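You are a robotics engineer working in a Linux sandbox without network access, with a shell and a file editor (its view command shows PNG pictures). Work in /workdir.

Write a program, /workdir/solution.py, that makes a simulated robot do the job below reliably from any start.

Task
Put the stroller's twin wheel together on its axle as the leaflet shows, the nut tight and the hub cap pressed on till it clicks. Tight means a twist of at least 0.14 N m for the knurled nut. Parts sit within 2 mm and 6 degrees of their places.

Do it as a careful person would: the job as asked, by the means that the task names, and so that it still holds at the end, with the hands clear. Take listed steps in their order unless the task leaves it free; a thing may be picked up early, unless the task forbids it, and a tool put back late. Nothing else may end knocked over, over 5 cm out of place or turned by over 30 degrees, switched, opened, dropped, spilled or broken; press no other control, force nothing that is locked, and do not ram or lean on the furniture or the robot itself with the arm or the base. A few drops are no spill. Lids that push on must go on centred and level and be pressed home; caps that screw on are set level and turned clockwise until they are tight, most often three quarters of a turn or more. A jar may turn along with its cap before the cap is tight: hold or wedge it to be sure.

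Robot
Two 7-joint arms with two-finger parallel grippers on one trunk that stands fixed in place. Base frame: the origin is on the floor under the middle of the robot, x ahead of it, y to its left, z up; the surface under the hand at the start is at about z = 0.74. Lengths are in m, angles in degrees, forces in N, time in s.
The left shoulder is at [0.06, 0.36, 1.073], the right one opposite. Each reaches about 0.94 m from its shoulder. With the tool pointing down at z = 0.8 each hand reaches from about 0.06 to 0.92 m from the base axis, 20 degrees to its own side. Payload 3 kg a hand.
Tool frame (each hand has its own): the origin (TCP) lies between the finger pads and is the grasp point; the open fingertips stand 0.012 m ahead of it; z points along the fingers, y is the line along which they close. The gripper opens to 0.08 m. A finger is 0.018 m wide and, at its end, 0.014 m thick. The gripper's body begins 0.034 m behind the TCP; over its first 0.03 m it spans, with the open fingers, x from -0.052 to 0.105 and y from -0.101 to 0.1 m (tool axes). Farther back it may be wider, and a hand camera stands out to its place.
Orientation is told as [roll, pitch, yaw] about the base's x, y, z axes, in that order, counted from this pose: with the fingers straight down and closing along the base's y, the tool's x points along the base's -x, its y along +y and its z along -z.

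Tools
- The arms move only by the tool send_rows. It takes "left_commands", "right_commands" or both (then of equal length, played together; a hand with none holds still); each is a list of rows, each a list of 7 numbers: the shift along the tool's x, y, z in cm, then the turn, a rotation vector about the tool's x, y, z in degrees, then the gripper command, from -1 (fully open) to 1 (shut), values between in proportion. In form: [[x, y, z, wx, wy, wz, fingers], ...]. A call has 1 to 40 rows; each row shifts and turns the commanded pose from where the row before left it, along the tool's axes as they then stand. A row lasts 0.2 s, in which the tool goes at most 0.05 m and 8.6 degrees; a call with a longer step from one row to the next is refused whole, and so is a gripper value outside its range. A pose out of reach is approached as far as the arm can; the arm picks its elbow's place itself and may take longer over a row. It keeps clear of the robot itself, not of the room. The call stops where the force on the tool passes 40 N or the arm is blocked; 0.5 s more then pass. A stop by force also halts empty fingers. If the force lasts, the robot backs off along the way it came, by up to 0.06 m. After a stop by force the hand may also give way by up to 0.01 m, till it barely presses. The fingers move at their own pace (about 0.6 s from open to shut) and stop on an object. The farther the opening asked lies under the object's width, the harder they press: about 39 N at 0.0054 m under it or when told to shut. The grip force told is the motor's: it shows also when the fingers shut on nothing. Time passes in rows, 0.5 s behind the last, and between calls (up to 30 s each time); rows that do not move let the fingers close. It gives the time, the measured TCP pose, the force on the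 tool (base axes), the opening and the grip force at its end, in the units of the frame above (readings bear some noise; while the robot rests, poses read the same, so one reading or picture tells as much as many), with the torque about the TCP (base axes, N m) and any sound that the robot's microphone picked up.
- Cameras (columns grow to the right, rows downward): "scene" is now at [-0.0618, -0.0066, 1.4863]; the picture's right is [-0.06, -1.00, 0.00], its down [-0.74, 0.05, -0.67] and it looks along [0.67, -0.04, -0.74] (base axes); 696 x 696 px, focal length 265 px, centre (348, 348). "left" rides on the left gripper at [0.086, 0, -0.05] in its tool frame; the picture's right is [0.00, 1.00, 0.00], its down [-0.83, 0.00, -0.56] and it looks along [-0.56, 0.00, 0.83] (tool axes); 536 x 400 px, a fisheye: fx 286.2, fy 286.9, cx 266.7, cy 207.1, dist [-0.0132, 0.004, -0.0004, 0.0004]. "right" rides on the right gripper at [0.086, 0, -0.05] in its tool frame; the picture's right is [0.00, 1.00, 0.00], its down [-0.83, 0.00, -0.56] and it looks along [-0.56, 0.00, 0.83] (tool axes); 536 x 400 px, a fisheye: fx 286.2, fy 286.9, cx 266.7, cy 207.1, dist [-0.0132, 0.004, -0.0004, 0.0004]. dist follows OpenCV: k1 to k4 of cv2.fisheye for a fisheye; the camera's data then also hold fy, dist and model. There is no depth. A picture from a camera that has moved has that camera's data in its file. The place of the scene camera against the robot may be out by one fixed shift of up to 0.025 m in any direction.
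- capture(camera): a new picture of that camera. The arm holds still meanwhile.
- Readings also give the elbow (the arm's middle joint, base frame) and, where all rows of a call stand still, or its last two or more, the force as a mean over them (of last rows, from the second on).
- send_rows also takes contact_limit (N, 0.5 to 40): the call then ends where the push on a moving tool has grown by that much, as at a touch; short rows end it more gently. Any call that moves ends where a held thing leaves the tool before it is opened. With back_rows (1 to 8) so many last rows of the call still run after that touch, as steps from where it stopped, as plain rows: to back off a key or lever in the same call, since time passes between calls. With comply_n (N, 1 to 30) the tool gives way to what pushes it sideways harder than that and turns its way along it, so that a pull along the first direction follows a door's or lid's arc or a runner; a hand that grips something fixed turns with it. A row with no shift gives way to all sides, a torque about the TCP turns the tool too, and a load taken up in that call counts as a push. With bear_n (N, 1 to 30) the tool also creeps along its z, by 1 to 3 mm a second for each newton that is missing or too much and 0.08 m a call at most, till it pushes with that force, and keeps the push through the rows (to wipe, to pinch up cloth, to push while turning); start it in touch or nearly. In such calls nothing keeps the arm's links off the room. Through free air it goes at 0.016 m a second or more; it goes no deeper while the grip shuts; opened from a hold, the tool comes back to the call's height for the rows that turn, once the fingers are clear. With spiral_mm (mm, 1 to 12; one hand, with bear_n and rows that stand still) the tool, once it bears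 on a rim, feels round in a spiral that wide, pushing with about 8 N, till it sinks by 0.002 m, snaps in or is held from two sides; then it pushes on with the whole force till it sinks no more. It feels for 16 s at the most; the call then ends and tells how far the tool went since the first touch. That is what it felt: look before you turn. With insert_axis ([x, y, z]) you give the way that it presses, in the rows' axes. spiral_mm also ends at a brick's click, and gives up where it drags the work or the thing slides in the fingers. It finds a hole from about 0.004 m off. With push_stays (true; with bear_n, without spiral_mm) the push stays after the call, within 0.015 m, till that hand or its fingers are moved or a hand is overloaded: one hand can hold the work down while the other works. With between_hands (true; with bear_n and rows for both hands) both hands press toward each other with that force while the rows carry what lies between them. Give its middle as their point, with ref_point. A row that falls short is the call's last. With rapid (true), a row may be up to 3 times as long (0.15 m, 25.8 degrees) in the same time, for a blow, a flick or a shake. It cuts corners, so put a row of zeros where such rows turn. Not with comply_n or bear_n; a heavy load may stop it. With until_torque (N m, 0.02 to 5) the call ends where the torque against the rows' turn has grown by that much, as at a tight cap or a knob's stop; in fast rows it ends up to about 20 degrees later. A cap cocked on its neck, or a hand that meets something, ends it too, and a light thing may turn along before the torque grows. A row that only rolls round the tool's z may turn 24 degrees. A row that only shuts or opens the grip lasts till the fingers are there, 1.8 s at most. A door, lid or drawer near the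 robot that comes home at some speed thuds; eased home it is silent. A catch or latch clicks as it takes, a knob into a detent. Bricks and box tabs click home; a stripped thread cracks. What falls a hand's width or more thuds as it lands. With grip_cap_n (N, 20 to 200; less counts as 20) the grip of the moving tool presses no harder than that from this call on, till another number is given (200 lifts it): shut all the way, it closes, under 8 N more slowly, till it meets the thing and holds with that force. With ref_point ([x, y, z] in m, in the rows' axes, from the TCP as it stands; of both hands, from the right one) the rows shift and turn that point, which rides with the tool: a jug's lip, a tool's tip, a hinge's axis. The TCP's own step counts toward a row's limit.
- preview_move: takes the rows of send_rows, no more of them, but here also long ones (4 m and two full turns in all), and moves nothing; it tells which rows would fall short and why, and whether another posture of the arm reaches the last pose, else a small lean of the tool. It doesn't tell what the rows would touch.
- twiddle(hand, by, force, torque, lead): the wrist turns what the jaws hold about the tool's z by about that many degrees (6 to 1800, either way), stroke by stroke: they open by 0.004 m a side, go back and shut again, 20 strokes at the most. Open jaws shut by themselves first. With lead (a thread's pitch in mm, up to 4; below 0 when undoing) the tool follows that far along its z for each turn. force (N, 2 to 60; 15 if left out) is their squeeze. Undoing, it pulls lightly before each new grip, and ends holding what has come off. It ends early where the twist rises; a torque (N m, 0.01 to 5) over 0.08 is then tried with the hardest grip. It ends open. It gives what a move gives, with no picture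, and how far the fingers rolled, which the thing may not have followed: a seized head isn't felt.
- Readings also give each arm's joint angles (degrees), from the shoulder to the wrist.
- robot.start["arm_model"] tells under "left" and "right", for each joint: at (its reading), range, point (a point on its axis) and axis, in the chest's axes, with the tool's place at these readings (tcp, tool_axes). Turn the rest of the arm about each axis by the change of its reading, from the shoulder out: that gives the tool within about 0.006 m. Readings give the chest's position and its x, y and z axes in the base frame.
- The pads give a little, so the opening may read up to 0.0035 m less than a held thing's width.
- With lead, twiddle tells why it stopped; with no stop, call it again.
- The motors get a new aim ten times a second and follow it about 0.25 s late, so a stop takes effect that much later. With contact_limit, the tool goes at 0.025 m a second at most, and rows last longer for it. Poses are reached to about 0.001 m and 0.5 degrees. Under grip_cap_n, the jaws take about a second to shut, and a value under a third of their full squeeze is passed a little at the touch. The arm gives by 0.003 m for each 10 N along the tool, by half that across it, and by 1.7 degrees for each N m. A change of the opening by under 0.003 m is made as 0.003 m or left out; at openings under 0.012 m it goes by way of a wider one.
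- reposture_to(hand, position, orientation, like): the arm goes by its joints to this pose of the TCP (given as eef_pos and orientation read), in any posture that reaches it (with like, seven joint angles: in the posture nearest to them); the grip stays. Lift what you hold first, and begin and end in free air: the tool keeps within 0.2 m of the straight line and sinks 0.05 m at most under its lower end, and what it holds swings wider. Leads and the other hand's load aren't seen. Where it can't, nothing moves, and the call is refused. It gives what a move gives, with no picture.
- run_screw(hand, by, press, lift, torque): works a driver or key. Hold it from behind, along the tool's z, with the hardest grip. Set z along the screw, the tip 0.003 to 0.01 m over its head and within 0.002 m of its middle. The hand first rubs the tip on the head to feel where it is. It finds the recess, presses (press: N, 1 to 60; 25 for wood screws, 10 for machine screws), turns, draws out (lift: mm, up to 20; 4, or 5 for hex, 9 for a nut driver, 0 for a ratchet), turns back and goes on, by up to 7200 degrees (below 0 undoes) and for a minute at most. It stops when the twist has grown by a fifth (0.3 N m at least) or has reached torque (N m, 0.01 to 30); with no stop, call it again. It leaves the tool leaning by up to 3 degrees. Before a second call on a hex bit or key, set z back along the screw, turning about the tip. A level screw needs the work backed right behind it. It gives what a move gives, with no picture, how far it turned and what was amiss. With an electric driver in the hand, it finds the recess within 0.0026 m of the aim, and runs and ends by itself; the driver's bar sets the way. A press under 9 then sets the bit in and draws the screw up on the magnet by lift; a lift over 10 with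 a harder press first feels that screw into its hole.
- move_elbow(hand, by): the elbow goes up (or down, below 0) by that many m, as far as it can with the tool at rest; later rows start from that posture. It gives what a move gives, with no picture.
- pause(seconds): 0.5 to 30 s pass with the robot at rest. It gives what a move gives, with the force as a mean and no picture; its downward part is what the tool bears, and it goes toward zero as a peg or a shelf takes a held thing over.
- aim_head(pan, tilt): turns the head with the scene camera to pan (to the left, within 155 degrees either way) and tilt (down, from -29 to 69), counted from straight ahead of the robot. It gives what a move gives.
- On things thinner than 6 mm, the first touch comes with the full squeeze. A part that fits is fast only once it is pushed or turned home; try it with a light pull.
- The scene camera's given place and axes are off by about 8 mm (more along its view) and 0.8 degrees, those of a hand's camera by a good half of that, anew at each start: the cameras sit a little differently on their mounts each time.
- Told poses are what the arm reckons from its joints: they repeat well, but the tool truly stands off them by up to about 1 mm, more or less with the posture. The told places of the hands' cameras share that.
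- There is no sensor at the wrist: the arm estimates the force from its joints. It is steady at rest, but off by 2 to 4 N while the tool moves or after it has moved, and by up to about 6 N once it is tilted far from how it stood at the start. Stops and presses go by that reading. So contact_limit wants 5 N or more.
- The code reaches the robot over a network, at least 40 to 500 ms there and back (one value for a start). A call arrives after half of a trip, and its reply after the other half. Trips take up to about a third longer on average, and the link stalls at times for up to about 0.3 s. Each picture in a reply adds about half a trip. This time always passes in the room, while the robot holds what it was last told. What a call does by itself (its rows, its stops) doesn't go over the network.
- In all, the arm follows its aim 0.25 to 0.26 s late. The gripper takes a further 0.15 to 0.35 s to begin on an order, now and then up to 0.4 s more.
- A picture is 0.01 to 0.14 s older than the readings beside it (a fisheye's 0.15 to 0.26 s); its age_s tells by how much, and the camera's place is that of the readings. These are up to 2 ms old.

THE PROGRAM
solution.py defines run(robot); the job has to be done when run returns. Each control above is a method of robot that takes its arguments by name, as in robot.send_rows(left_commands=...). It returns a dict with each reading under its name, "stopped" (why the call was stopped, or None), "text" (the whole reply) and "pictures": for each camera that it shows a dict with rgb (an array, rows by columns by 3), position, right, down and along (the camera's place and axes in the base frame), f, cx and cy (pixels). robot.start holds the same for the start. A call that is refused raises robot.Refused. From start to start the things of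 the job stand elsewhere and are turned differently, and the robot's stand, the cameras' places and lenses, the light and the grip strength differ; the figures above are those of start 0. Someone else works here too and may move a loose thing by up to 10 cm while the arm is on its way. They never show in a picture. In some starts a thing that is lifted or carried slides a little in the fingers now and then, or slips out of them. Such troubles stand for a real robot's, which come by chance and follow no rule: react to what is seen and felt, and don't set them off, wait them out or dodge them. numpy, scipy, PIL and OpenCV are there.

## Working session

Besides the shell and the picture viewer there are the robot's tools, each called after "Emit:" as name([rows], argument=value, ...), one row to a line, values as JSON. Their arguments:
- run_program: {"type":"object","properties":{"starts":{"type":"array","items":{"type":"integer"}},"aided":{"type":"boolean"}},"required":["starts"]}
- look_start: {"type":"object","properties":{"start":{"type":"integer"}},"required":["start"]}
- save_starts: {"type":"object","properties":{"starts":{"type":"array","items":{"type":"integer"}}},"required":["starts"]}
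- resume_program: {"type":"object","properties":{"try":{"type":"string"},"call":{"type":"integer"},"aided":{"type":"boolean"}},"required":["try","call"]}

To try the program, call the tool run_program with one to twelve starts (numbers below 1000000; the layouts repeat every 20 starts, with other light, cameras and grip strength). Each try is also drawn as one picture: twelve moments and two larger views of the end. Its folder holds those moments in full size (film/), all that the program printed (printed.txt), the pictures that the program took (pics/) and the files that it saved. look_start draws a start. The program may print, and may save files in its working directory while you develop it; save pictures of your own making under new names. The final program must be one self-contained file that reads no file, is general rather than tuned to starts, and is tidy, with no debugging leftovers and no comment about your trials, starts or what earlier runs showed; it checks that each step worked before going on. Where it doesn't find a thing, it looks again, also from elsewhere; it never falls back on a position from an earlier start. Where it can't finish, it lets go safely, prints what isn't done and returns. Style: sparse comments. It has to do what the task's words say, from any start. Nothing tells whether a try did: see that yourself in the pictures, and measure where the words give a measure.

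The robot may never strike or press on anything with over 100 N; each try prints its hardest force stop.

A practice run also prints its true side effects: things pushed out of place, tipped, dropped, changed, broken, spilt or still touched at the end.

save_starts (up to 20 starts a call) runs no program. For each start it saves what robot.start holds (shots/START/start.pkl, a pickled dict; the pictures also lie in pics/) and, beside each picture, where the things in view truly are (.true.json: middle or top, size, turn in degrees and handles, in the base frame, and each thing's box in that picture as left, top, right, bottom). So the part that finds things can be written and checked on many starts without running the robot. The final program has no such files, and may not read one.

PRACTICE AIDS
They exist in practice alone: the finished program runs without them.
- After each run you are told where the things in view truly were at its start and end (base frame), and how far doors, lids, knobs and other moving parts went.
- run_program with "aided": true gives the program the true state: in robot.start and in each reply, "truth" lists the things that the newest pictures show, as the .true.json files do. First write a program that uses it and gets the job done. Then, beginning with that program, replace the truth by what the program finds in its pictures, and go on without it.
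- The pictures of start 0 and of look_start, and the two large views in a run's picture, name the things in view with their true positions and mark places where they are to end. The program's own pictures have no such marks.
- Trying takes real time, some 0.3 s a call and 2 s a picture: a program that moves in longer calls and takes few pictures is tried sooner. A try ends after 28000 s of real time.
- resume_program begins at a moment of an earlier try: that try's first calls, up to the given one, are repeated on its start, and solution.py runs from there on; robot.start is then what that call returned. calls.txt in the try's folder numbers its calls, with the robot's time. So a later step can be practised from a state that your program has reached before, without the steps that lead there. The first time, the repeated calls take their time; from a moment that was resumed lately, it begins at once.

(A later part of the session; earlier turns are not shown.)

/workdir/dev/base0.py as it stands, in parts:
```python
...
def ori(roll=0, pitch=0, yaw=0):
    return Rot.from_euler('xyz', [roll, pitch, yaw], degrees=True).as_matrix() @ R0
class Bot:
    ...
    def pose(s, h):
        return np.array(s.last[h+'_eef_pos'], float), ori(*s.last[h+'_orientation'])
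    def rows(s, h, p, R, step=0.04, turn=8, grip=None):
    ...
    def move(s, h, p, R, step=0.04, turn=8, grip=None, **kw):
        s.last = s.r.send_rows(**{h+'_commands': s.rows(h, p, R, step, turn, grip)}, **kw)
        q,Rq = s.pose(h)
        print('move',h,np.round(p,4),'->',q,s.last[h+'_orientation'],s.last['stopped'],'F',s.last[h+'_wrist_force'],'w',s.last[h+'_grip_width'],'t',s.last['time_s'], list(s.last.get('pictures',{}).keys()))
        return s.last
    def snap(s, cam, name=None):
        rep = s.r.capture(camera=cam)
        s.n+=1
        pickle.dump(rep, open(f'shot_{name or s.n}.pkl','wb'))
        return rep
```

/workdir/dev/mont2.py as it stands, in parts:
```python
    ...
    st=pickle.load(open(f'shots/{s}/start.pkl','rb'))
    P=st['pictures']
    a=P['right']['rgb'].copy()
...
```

View /workdir/dev/m1.png

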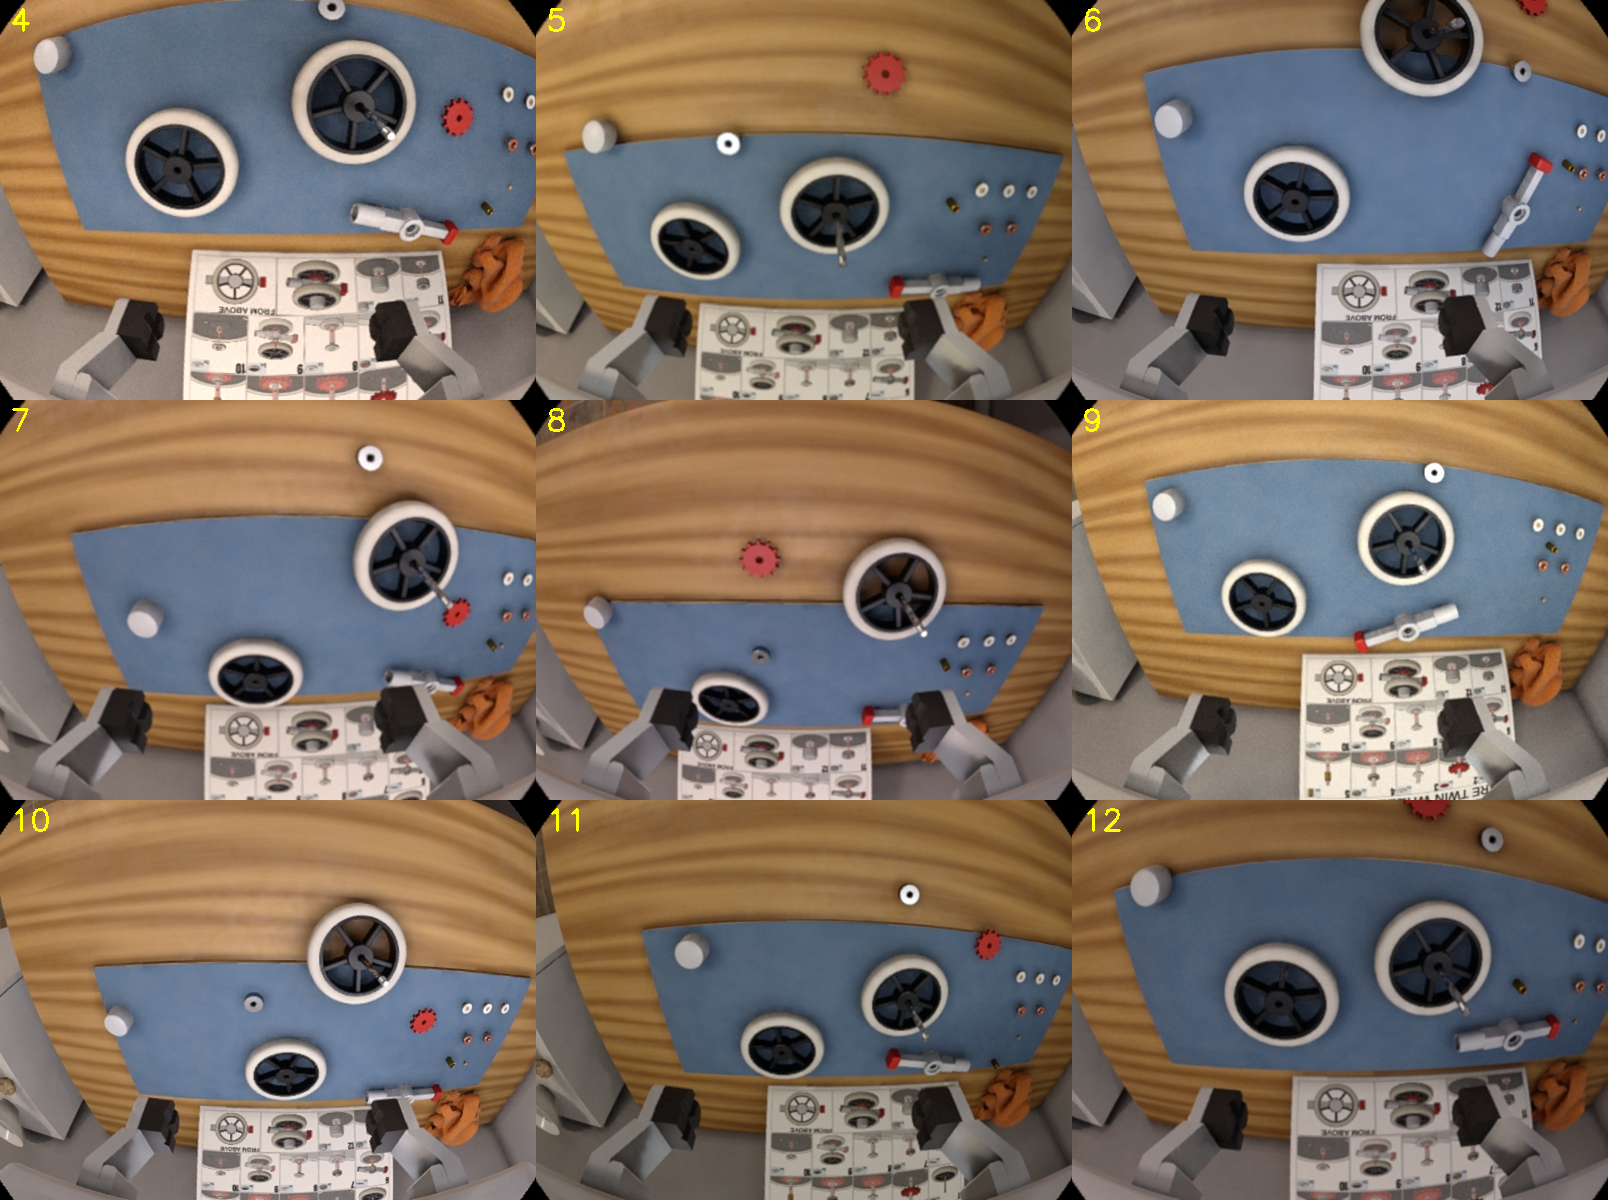

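View /workdir/dev/m2.png

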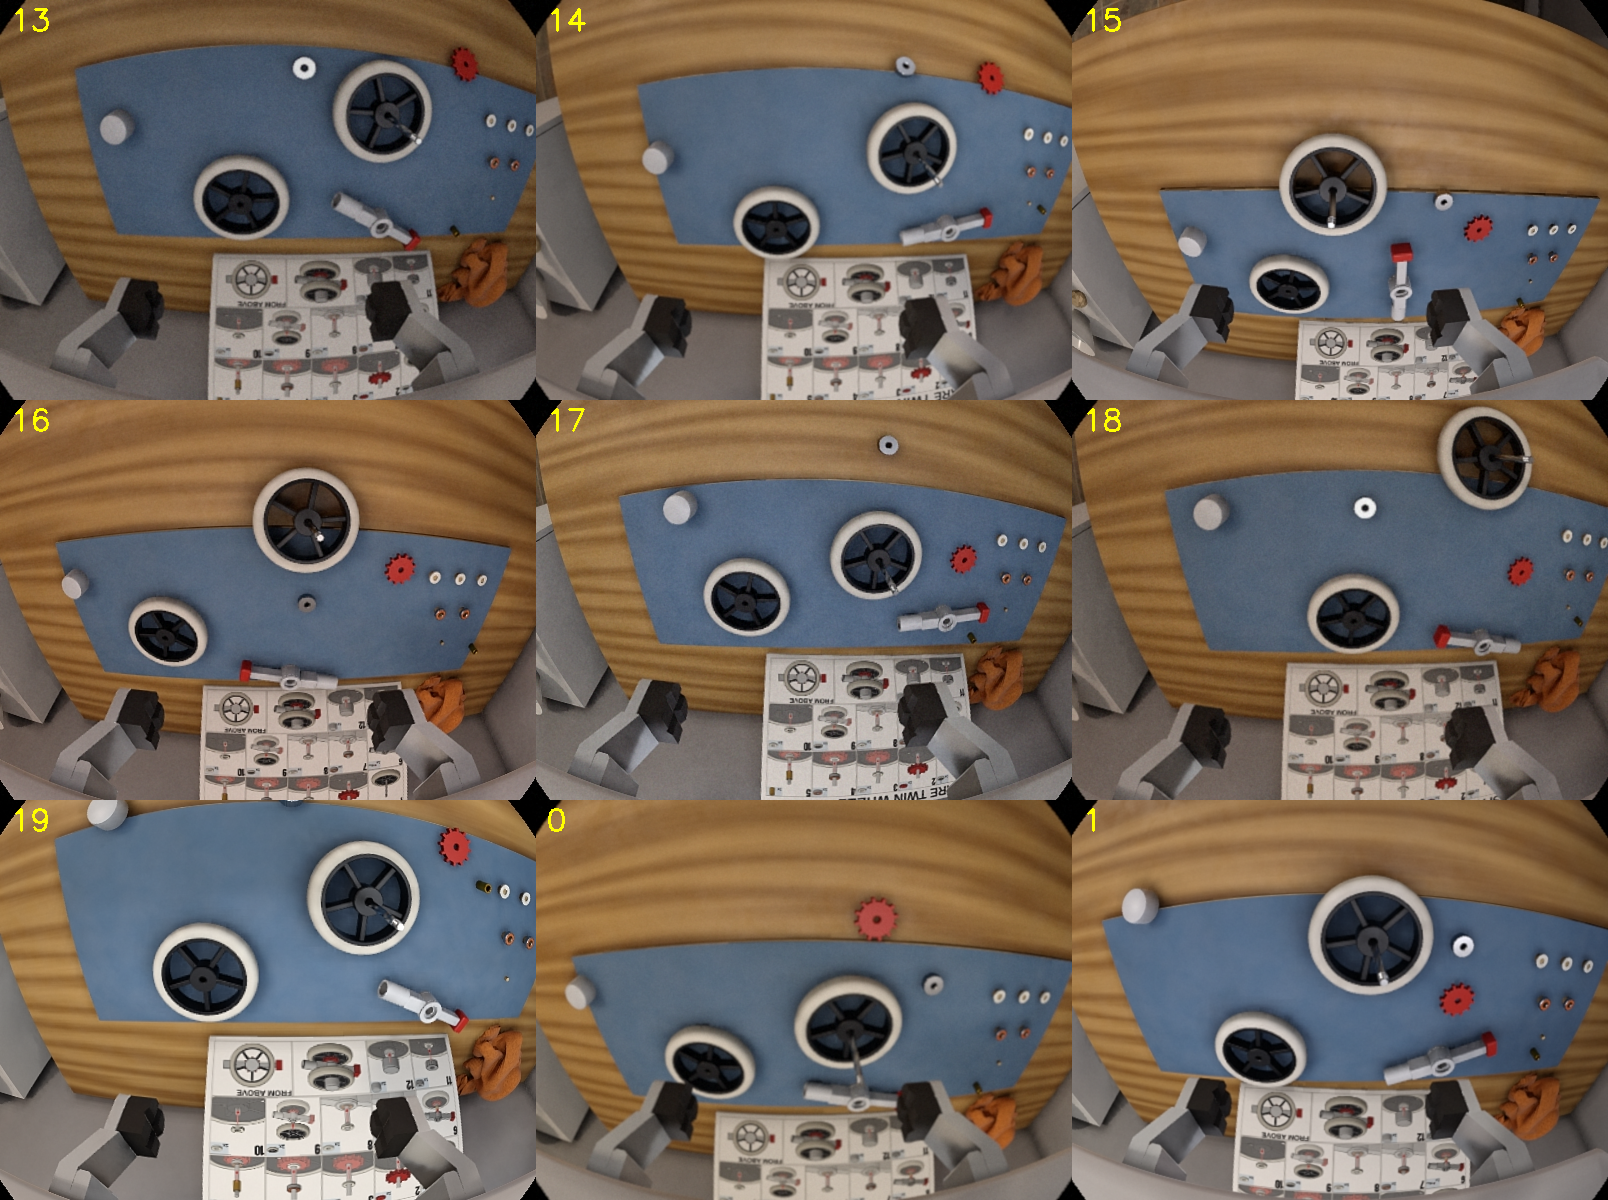

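```bash
cd /workdir; cat dev/base0.py > solution.py; cat >> solution.py <<'E'
def run(robot):
    b = Bot(robot)
    T={}
    for t in robot.start['truth']: T.setdefault(t['name'],t)
    print(robot.start['truth'][:2])
    CAM=np.array([0.086,0,-0.05])
    def over(h,name,dz,R=ori(),off=(0,0),tag=''):
        c=np.array(T[name]['centre'])
        p=np.array([c[0]+off[0],c[1]+off[1],dz])
        q,_=b.pose(h)
        b.move(h,[q[0],q[1],0.93],R); b.move(h,[p[0],p[1],0.93],R)
        b.move(h,p,R); b.snap(h,name.replace(' ','_')+tag)
    over('right','hub cap',0.805)
    over('right','loose wheel',0.81)
    over('right','loose wheel',0.84,off=(0.05,0),tag='2')
    over('right','knurled nut',0.80)
    over('right','axle wheel',0.89)
    over('right','axle wheel',0.85,ori(0,-45,0),off=(-0.035,0),tag='2')
    over('right','leg bracket',0.81)
    over('right','leg bracket',0.83,off=(0.04,0),tag='2')
    b.move('right',[0.7,0.0,1.0],ori()); b.move('right',[0.5,-0.3,1.0],ori())
    over('left','brake ring',0.79)
    over('left','nylon washer',0.785)
    over('left','nylon washer',0.785,ori(0,-30,0),tag='2')
    over('left','ball bearing',0.79)
    over('left','ball bearing',0.79,ori(0,-30,0),tag='2')
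    over('left','spacer sleeve',0.795)
    b.move('left',b.pose('left')[0]+[0,0,0.1],ori(),grip=1)
    robot.pause(seconds=1)
    b.snap('left','closed')
    b.move('left',b.pose('left')[0],ori(),grip=0.5)
    print(robot.pause(seconds=1)['text'])
    b.snap('left','half')
E
```

```text
(no output)
```

Emit:
run_program(starts=[9], aided=true)

```text
start 9: the program ran to its end; ended at 74 s after 64 calls; force stops 0; side effects: none; picture: runs/004_start9/film.png
truly, at the start (base frame, m): axle wheel middle [0.618, -0.065, 0.807], turned -90.0 degrees; brake ring middle [0.369, -0.016, 0.744], turned 60.0 degrees; nylon washer middle [0.573, 0.16, 0.759], turned -90.0 degrees; ball bearing middle [0.643, 0.195, 0.761], turned -90.0 degrees; spacer sleeve middle [0.608, 0.204, 0.761], turned 9.0 degrees; ball bearing middle [0.643, 0.255, 0.761], turned -90.0 degrees; nylon washer middle [0.573, 0.215, 0.759], turned -90.0 degrees; loose wheel middle [0.721, -0.282, 0.763], turned 126.0 degrees; nylon washer middle [0.573, 0.27, 0.759], turned -90.0 degrees; leg bracket middle [0.772, -0.046, 0.766], turned 114.0 degrees; knurled nut middle [0.518, -0.035, 0.756], turned -86.0 degrees; hub cap middle [0.551, -0.416, 0.765], turned -164.0 degrees; blue work board middle [0.658, -0.065, 0.749], turned -90.0 degrees
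truly, at the end (base frame, m): axle wheel middle [0.618, -0.065, 0.807], turned -90.0 degrees; brake ring middle [0.369, -0.016, 0.744], turned 60.0 degrees; nylon washer middle [0.573, 0.16, 0.759], turned -90.0 degrees; ball bearing middle [0.643, 0.195, 0.761], turned -90.0 degrees; spacer sleeve middle [0.608, 0.204, 0.761], turned 9.0 degrees; ball bearing middle [0.643, 0.255, 0.761], turned -90.0 degrees; nylon washer middle [0.573, 0.215, 0.759], turned -90.0 degrees; loose wheel middle [0.721, -0.282, 0.763], turned 126.0 degrees; nylon washer middle [0.573, 0.27, 0.759], turned -90.0 degrees; leg bracket middle [0.772, -0.046, 0.766], turned 114.0 degrees; knurled nut middle [0.518, -0.035, 0.756], turned -86.0 degrees; hub cap middle [0.551, -0.416, 0.765], turned -164.0 degrees; blue work board middle [0.658, -0.065, 0.749], turned -90.0 degrees; orange toddler top middle [0.929, 0.318, 0.764], its own corners (two of the hem, then the upper outer ends) [[0.942, 0.414, 0.745], [1.017, 0.232, 0.743], [0.953, 0.275, 0.748], [0.874, 0.312, 0.743]], the middle of its top edge [0.995, 0.342, 0.741], 20% lying open; twin wheel leaflet middle [0.949, -0.017, 0.873], turned -89.0 degrees
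.785 ] [-0.1, -0.1, 0.1] None F [-1.0, -0.6, 1.2] w 0.08 t 50.3 []
move left [0.5731 0.16   0.93  ] -> [0.5728 0.1597 0.9304] [0.4, -29.9, -0.3] None F [-1.3, 0.7, 1.4] w 0.08 t 52.0 []
move left [0.573 0.16  0.93 ] -> [0.574  0.16   0.9293] [-0.1, -29.9, -0.1] None F [-1.1, 0.5, 1.8] w 0.08 t 52.7 []
move left [0.573 0.16  0.785] -> [0.5728 0.1601 0.7861] [-0.3, -30.2, 0.0] None F [-1.1, 0.5, 1.9] w 0.08 t 54.5 []
move left [0.5728 0.1601 0.93  ] -> [0.5731 0.1598 0.929 ] [0.2, 0.1, 0.4] None F [-0.6, -0.9, -0.4] w 0.08 t 56.5 []
move left [0.643 0.195 0.93 ] -> [0.6434 0.1941 0.9303] [0.3, 0.2, -0.2] None F [-0.5, -0.3, 0.0] w 0.08 t 57.6 []
move left [0.643 0.195 0.79 ] -> [0.6433 0.1945 0.7903] [-0.2, 0.0, -0.2] None F [0.3, -0.8, 1.3] w 0.08 t 58.9 []
move left [0.6433 0.1945 0.93  ] -> [0.6423 0.1951 0.9295] [-0.2, -30.1, 0.5] None F [-0.6, 0.0, 0.9] w 0.08 t 60.4 []
move left [0.643 0.195 0.93 ] -> [0.6435 0.1943 0.9297] [-0.1, -30.0, -0.1] None F [-1.0, -0.6, 1.1] w 0.08 t 61.2 []
move left [0.643 0.195 0.79 ] -> [0.6424 0.1946 0.7903] [0.0, -30.3, -0.2] None F [-2.1, -1.6, 1.8] w 0.08 t 62.6 []
move left [0.6424 0.1946 0.93  ] -> [0.6432 0.1956 0.9301] [-0.1, 0.1, 0.0] None F [0.3, 0.5, 0.7] w 0.08 t 64.4 []
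move left [0.608 0.204 0.93 ] -> [0.609  0.203  0.9298] [0.4, 0.1, 0.1] None F [0.3, 0.5, 0.4] w 0.08 t 65.9 []
move left [0.608 0.204 0.795] -> [0.6079 0.2038 0.7952] [-0.1, -0.2, 0.2] None F [0.1, -0.3, 1.8] w 0.08 t 68.0 []
move left [0.6079 0.2038 0.8952] -> [0.6083 0.2054 0.895 ] [-0.1, 0.1, -0.3] None F [-1.0, 0.6, -0.2] w 0.0 t 69.3 []
move left [0.6083 0.2054 0.895 ] -> [0.6083 0.2049 0.8953] [-0.1, 0.1, 0.2] None F [-1.6, 0.9, 0.2] w 0.02 t 72.3 []
time_s: 73.8
left_eef_pos: [0.6083, 0.2049, 0.8953]
left_orientation: [-0.1, 0.1, 0.2]
left_wrist_force: [-1.4, 0.8, 0.3]
left_mean force: [-1.46, 0.81, 0.17]
left_moment: [-0.02, -0.25, 0.06]
left_grip_width: 0.02
left_grasp_force: 0.1
left_joint angles: [-11.5, 20.2, 27.6, 122.7, -14.2, 40.2, 25.7]
left_elbow: [0.2419, 0.3579, 1.3441]
right_eef_pos: [0.5007, -0.3001, 0.9999]
right_orientation: [0.3, 0.1, -0.2]
right_wrist_force: [-1.5, -1.0, 2.7]
right_mean force: [-1.56, -0.99, 2.8]
right_moment: [0.04, -0.15, -0.1]
right_grip_width: 0.08
right_grasp_force: 0.0
right_joint angles: [14.2, -12.1, -6.5, 143.5, -1.5, 48.6, 8.9]
right_elbow: [0.076, -0.366, 1.399]
chest position: [0.0001, 0.0, 1.073]
chest axes: [[1.0, 0.0, 0.0], [0.0, 1.0, 0.0], [0.0, 0.0, 1.0]]
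head pan, tilt: [-5.2, 50.3]
```

```bash
cd /workdir; cat > dev/sheet.py <<'E'
import sys,cv2,pickle,numpy as np,os
def load(f):
    if f.endswith('.pkl'):
        r=pickle.load(open(f,'rb'))
        p=list(r['pictures'].values())[0] if 'pictures' in r else r
        return p['rgb'][:,:,::-1].copy()
    return cv2.imread(f)
out,cols,sc=sys.argv[1],int(sys.argv[2]),float(sys.argv[3])
ims=[]
for f in sys.argv[4:]:
    a=cv2.resize(load(f),None,fx=sc,fy=sc,interpolation=cv2.INTER_CUBIC if sc>1 else cv2.INTER_AREA)
    cv2.putText(a,os.path.basename(f)[:-4],(5,18),0,0.55,(0,255,255),1)
    ims.append(a)
H=max(a.shape[0] for a in ims);W=max(a.shape[1] for a in ims)
ims=[cv2.copyMakeBorder(a,0,H-a.shape[0],0,W-a.shape[1],0) for a in ims]
while len(ims)%cols: ims.append(ims[0]*0)
cv2.imwrite(out,np.vstack([np.hstack(ims[i:i+cols]) for i in range(0,len(ims),cols)]))
E
R=runs/004_start9; python3 dev/sheet.py dev/a.png 2 1.5 $R/shot_loose_wheel.pkl $R/shot_loose_wheel2.pkl $R/shot_axle_wheel.pkl $R/shot_axle_wheel2.pkl;  python3 dev/sheet.py dev/b.png 2 1.5 $R/shot_hub_cap.pkl $R/shot_knurled_nut.pkl $R/shot_leg_bracket.pkl $R/shot_leg_bracket2.pkl; python3 dev/sheet.py dev/c.png 2 1.5 $R/shot_brake_ring.pkl $R/shot_nylon_washer2.pkl $R/shot_ball_bearing.pkl $R/shot_ball_bearing2.pkl $R/shot_spacer_sleeve.pkl $R/shot_half.pkl
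```

```text
(no output)
```

View /workdir/dev/a.png

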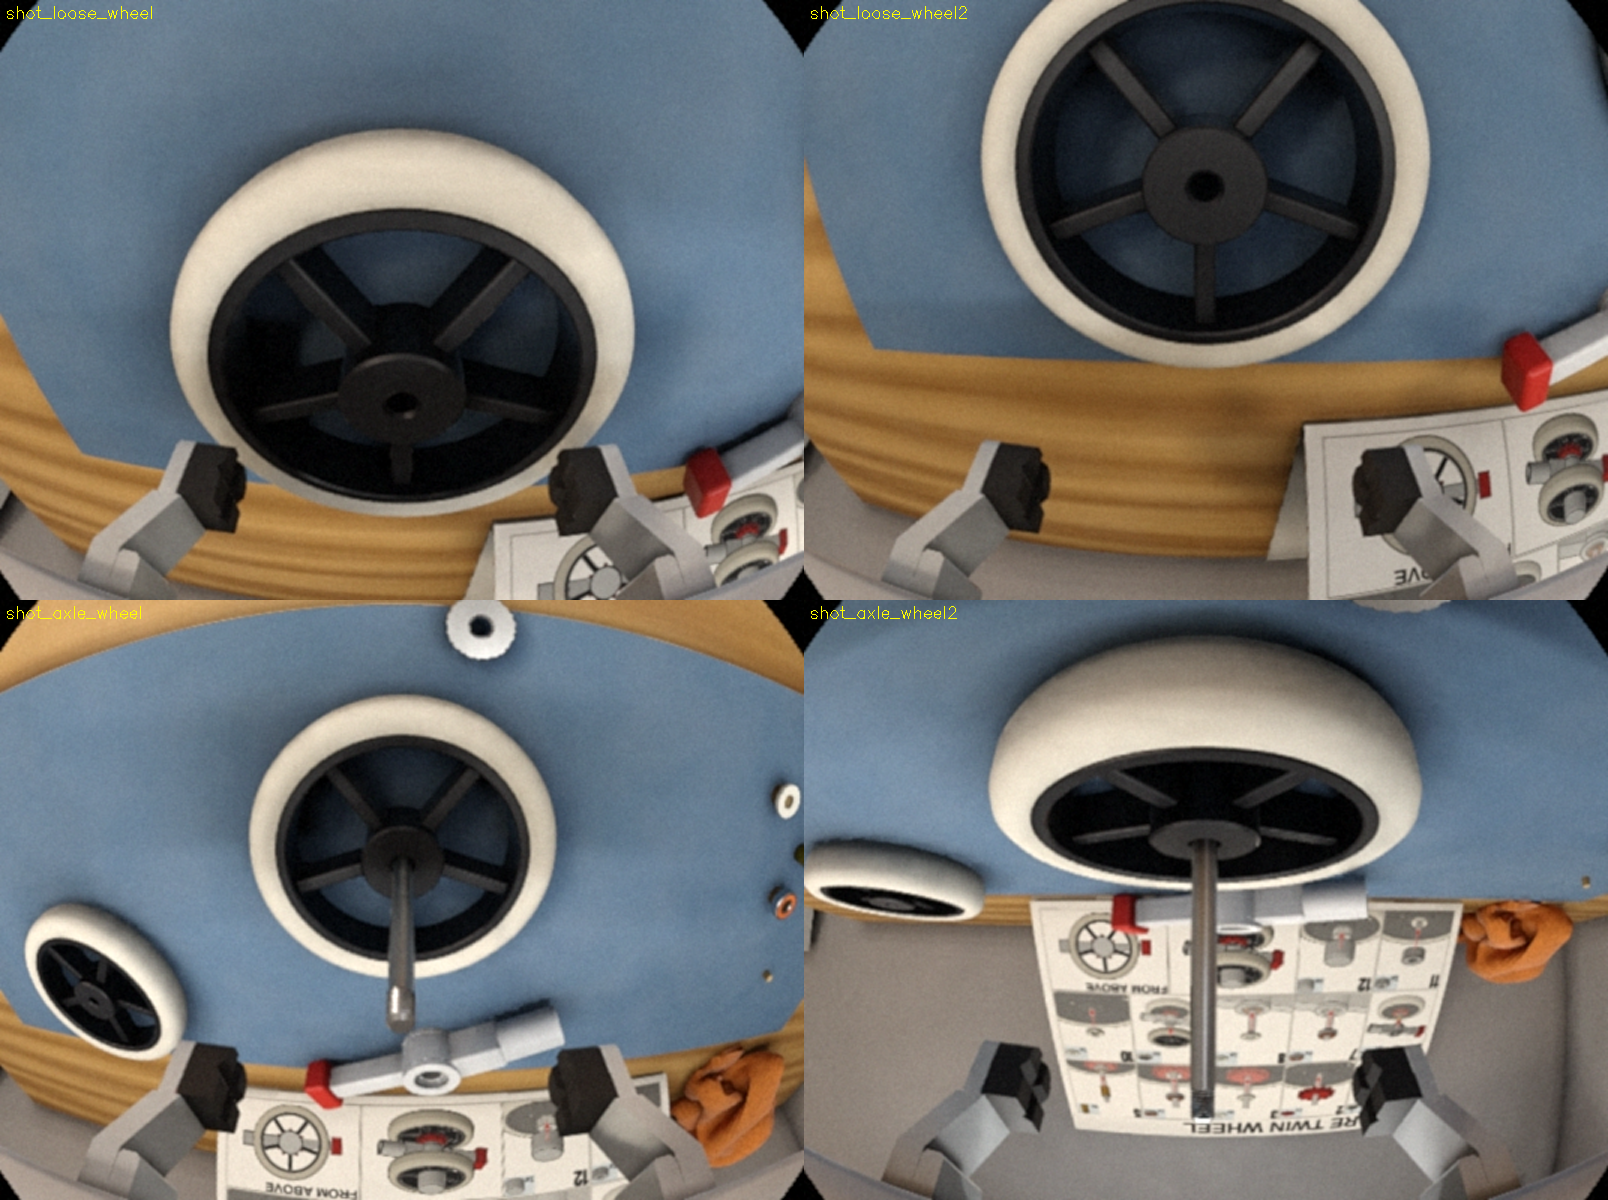

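View /workdir/dev/b.png

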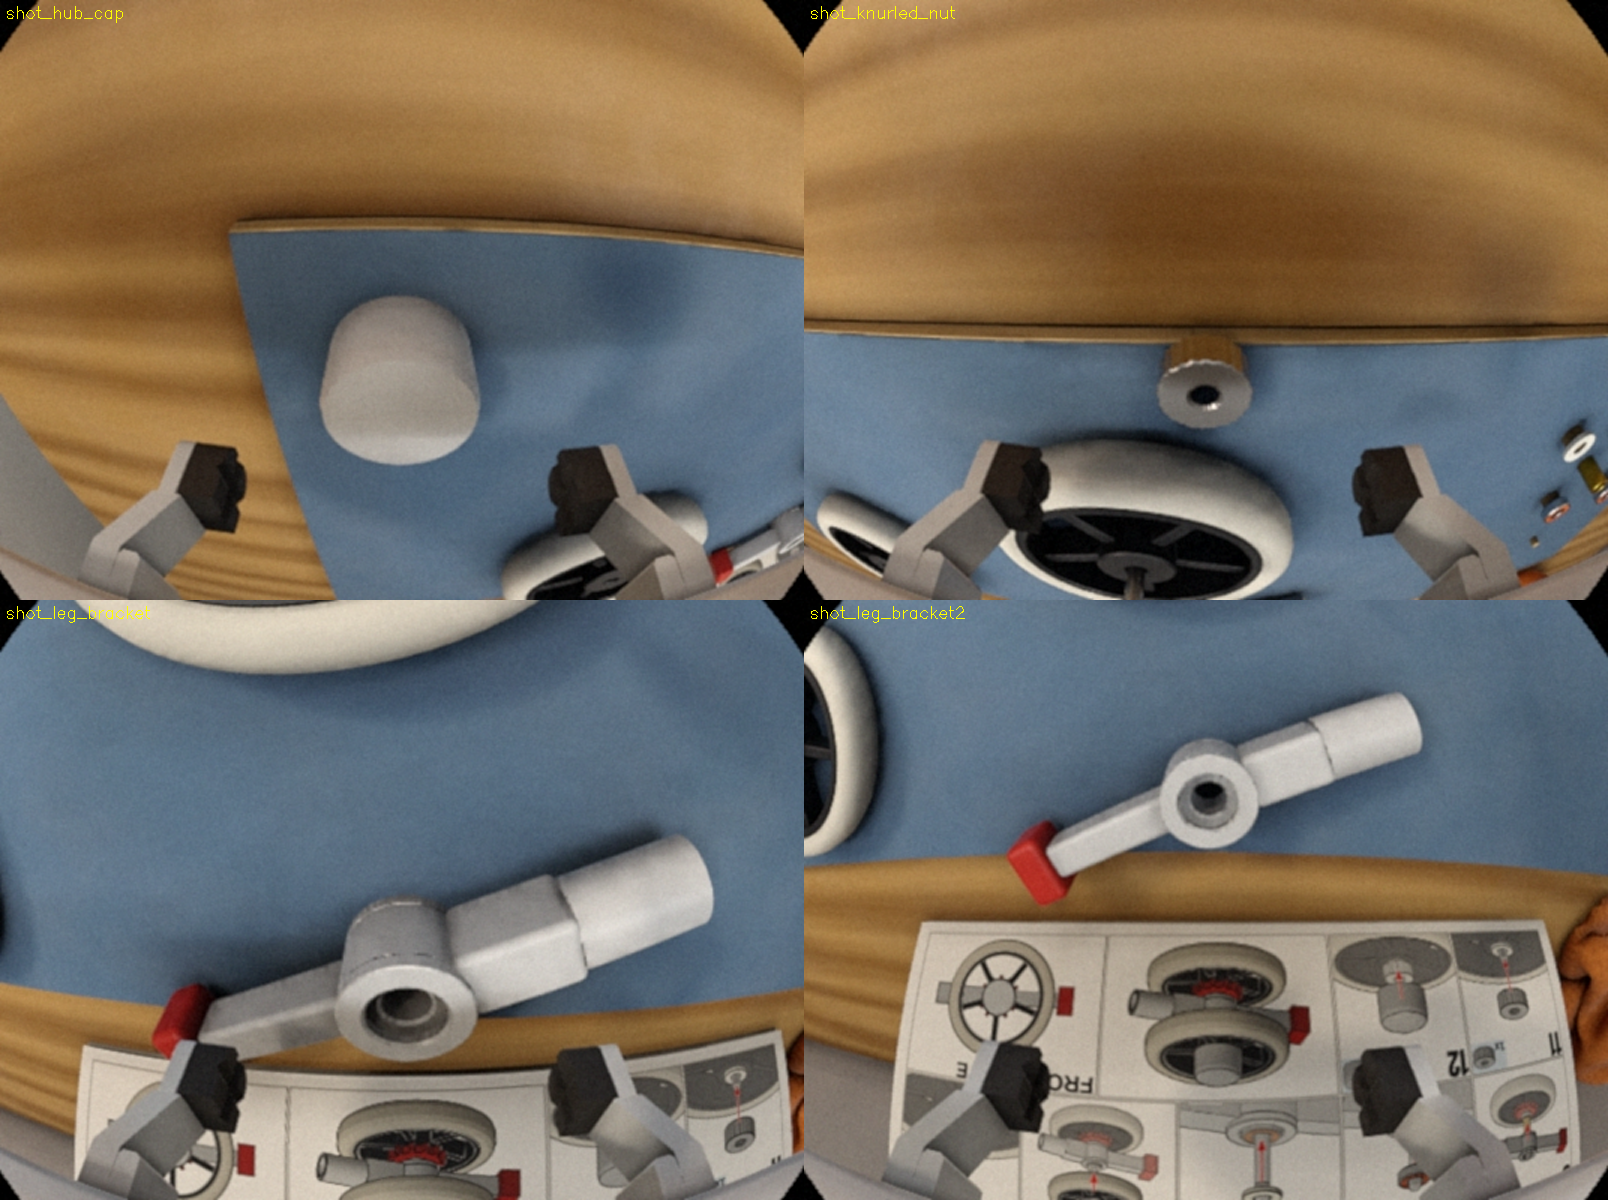

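View /workdir/dev/c.png

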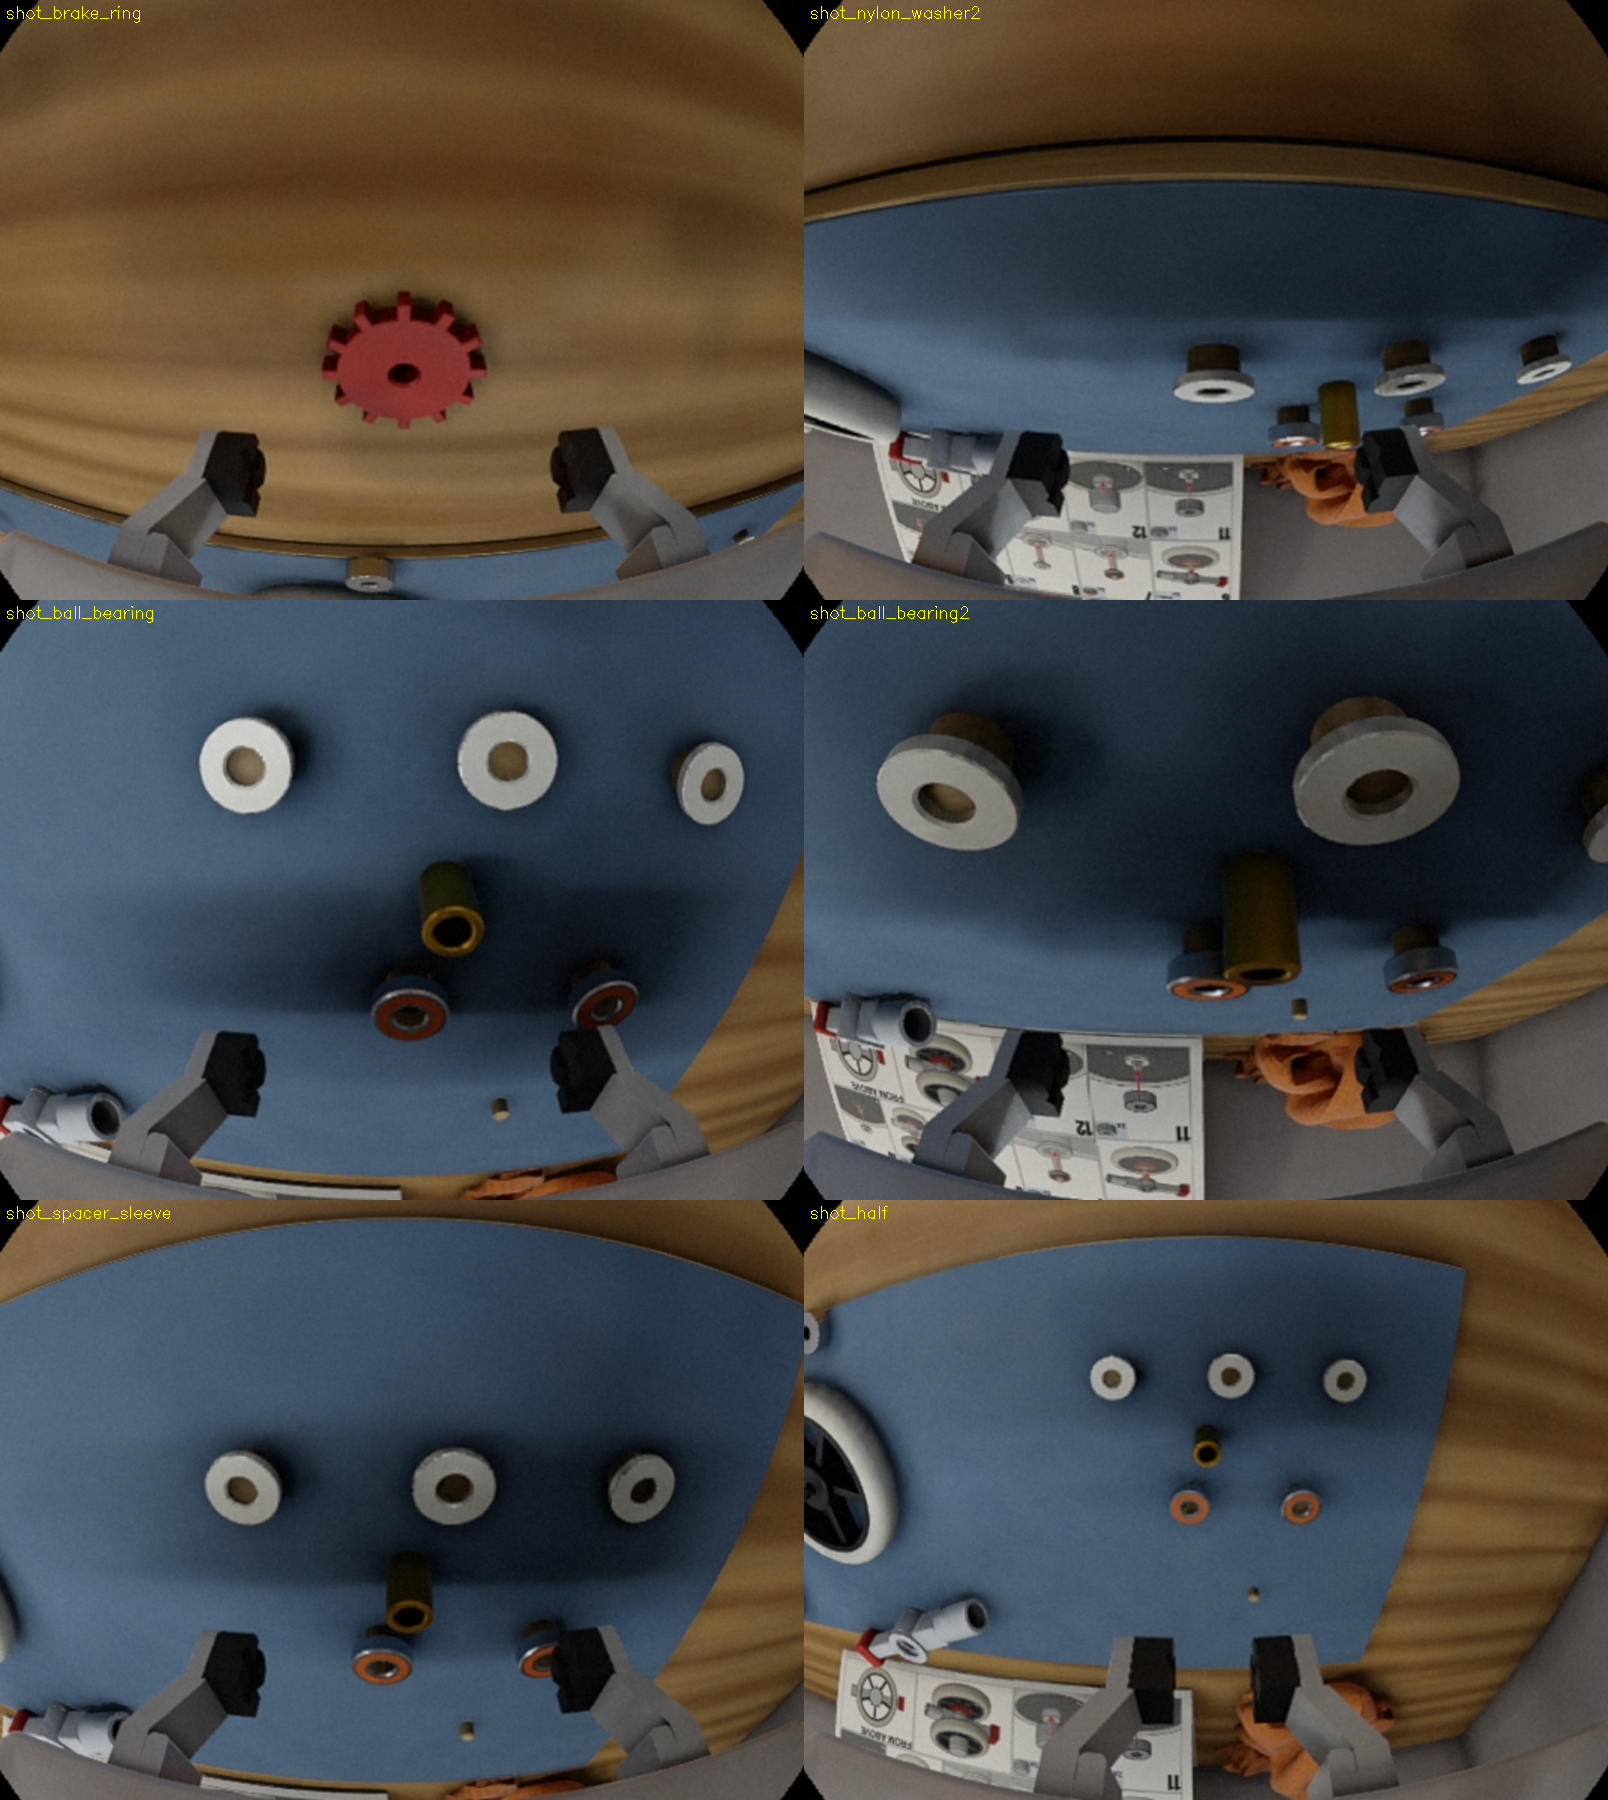

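```bash
cd /workdir; cat dev/base0.py > solution.py; cat >> solution.py <<'E'
def run(robot):
    b = Bot(robot); h='left'
    def show(tag,P):
        q,_=b.pose(h); print(tag.ljust(10),np.round((q-P)*1000,1),b.last[h+'_orientation'],b.last[h+'_wrist_force'],b.last['time_s'])
    def raw(rows,**kw): b.last=robot.send_rows(left_commands=rows,**kw)
    Z=[0,0,0,0,0,0,-1]
    rng=np.random.default_rng(0)
    for P in ([0.62,0.0,0.9],[0.57,0.2,0.80]):
        P=np.array(P)
        raw(b.rows(h,P,ori())); show('arrive',P)
        raw([Z]); show('zero',P)
        raw([Z]*5); show('zero5',P)
        b.last=robot.pause(seconds=2); show('pause',P)
        for i in range(4):
            raw(b.rows(h,P,ori())); show('corr',P)
        for i in range(4):
            raw([[0.03,0,0,0,0,0,-1]]); show('x-0.3',P)
        for i in range(4):
            raw([[0,0.03,0,0,0,0,-1]]); show('y+0.3',P)
        for i in range(3):
            raw([[0,0,0.05,0,0,0,-1]]*10); show('z-5',P)
        for i in range(3):
            raw([[0,0,0.5,0,0,0,-1]]); show('z-5 fast',P)
E
```

```text
(no output)
```

Emit:
run_program(starts=[0], aided=true)

```text
start 0: the program ran to its end; ended at 62 s after 44 calls; force stops 0; side effects: none; picture: runs/005_start0/film.png
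truly, at the start (base frame, m): axle wheel middle [0.618, -0.015, 0.807], turned -90.0 degrees; brake ring middle [0.481, 0.009, 0.744], turned 44.0 degrees; nylon washer middle [0.573, 0.21, 0.759], turned -90.0 degrees; ball bearing middle [0.643, 0.245, 0.761], turned -90.0 degrees; spacer sleeve middle [0.775, 0.257, 0.761], turned -20.0 degrees; ball bearing middle [0.643, 0.305, 0.761], turned -90.0 degrees; nylon washer middle [0.573, 0.265, 0.759], turned -90.0 degrees; loose wheel middle [0.693, -0.215, 0.763], turned -70.0 degrees; nylon washer middle [0.573, 0.32, 0.759], turned -90.0 degrees; leg bracket middle [0.763, 0.017, 0.766], turned -104.0 degrees; knurled nut middle [0.558, 0.091, 0.756], turned 163.0 degrees; hub cap middle [0.561, -0.407, 0.765], turned -38.0 degrees; blue work board middle [0.658, -0.015, 0.749], turned -90.0 degrees
truly, at the end (base frame, m): axle wheel middle [0.618, -0.015, 0.807], turned -90.0 degrees; brake ring middle [0.481, 0.009, 0.744], turned 44.0 degrees; nylon washer middle [0.573, 0.21, 0.759], turned -90.0 degrees; ball bearing middle [0.643, 0.245, 0.761], turned -90.0 degrees; spacer sleeve middle [0.775, 0.257, 0.761], turned -20.0 degrees; ball bearing middle [0.643, 0.305, 0.761], turned -90.0 degrees; nylon washer middle [0.574, 0.258, 0.758], turned -100.0 degrees; loose wheel middle [0.693, -0.215, 0.763], turned -70.0 degrees; nylon washer middle [0.573, 0.32, 0.759], turned -90.0 degrees; leg bracket middle [0.763, 0.017, 0.766], turned -104.0 degrees; knurled nut middle [0.558, 0.091, 0.756], turned 163.0 degrees; hub cap middle [0.561, -0.407, 0.765], turned -38.0 degrees; blue work board middle [0.658, -0.015, 0.749], turned -90.0 degrees; orange toddler top middle [0.929, 0.368, 0.764], its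 own corners (two of the hem, then the upper outer ends) [[0.942, 0.465, 0.745], [1.017, 0.282, 0.743], [0.953, 0.325, 0.748], [0.874, 0.363, 0.743]], the middle of its top edge [0.995, 0.392, 0.741], 20% lying open; twin wheel leaflet middle [0.939, -0.03, 0.873], turned -90.0 degrees
2.4, -0.5, -0.3] [0.9, 1.1, 1.2] 15.8
x-0.3      [-52.3 327.8 190.3] [2.4, -0.5, -0.3] [1.3, 1.6, 0.9] 16.6
x-0.3      [-52.3 327.8 190.3] [2.4, -0.5, -0.3] [1.4, 1.5, 1.0] 17.5
x-0.3      [-53.4 328.  190.3] [2.4, -0.5, -0.3] [1.7, 1.3, 0.1] 18.4
x-0.3      [-53.4 328.  190.3] [2.4, -0.5, -0.3] [1.5, 1.1, 0.1] 19.2
y+0.3      [-53.4 328.  190.3] [2.4, -0.5, -0.3] [1.5, 1.2, 0.3] 20.1
y+0.3      [-53.2 329.1 190.3] [2.4, -0.5, -0.3] [1.4, -0.3, -0.3] 21.0
y+0.3      [-53.2 329.  190.3] [2.4, -0.5, -0.3] [1.5, -0.3, -0.2] 21.9
y+0.3      [-53.2 329.  190.3] [2.4, -0.5, -0.3] [1.3, -0.2, -0.2] 22.8
z-5        [-53.1 329.2 185.5] [2.4, -0.5, -0.3] [2.1, 1.1, 1.4] 25.6
z-5        [-53.2 329.3 180.8] [2.4, -0.5, -0.3] [3.1, 0.3, 2.0] 28.3
z-5        [-52.9 329.4 175.1] [2.4, -0.5, -0.3] [1.6, 0.8, 1.8] 30.9
z-5 fast   [-53.1 329.7 170.5] [2.4, -0.5, -0.3] [1.5, 0.1, 2.2] 31.8
z-5 fast   [-53.2 329.6 165.5] [2.4, -0.5, -0.3] [1.5, 0.6, 2.2] 32.7
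z-5 fast   [-53.2 330.4 160.2] [2.4, -0.5, -0.3] [1.2, 0.5, 1.5] 33.6
arrive     [-0.4  0.5  0.5] [0.4, -0.1, 0.2] [0.2, 0.6, 1.5] 35.8
zero       [-0.4  0.4  0.5] [0.3, -0.2, 0.1] [0.4, 0.5, 1.4] 36.7
zero5      [-0.4  0.3  0.5] [0.3, -0.2, 0.1] [0.4, 0.4, 1.4] 38.4
pause      [-0.4  0.3  0.5] [0.3, -0.2, 0.1] [0.5, 0.5, 1.4] 41.1
corr       [ 0.6 -0.8  0.3] [-0.2, 0.3, 0.1] [0.9, 1.0, 0.9] 41.9
corr       [ 0.3  0.5 -1. ] [-0.2, -0.1, 0.1] [0.7, 0.0, -0.3] 42.8
corr       [-0.2  0.3  0.4] [0.3, -0.2, -0.4] [0.3, 0.9, 0.4] 43.7
corr       [-0.3  0.1  0.3] [-0.2, -0.1, 0.1] [0.5, 0.1, 0.4] 44.6
x-0.3      [-0.2  0.2  0.4] [-0.2, -0.2, 0.1] [0.5, 0.1, 0.3] 45.4
x-0.3      [-0.2  0.2  0.4] [-0.2, -0.2, 0.1] [0.4, -0.1, 0.2] 46.3
x-0.3      [-1.4 -0.3  0.2] [-0.2, -0.2, 0.1] [0.4, 0.3, -0.7] 47.3
x-0.3      [-1.4 -0.4  0.2] [-0.2, 0.3, 0.1] [1.3, 1.1, 0.1] 48.2
y+0.3      [-1.4 -0.4  0.2] [-0.2, 0.3, 0.1] [1.2, 1.1, 0.0] 49.1
y+0.3      [-1.2  0.5  0.2] [-0.2, 0.3, 0.1] [1.0, 0.5, 0.0] 49.9
y+0.3      [-1.2  0.5  0.2] [-0.2, 0.3, 0.1] [0.9, 0.4, 0.0] 50.8
y+0.3      [-1.2  0.5  0.2] [-0.2, 0.3, 0.1] [0.9, 0.5, 0.0] 51.7
z-5        [-1.1  0.9 -5.1] [-0.2, 0.3, 0.1] [0.1, 0.7, 0.5] 54.4
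z-5        [ -1.    0.7 -10.2] [-0.2, 0.3, 0.1] [1.3, 1.0, 1.6] 57.0
z-5        [ -1.1   0.8 -14.9] [-0.2, 0.3, 0.1] [1.0, 1.4, 2.3] 59.7
z-5 fast   [ -1.2   0.9 -19.9] [-0.2, 0.3, 0.1] [1.6, 0.2, 2.0] 60.6
z-5 fast   [ -1.    0.9 -25.1] [-0.2, 0.4, 0.2] [0.8, 0.9, 1.5] 61.5
z-5 fast   [ -1.    0.8 -29.9] [-0.2, 0.4, 0.1] [0.9, 0.5, 2.3] 62.3
```

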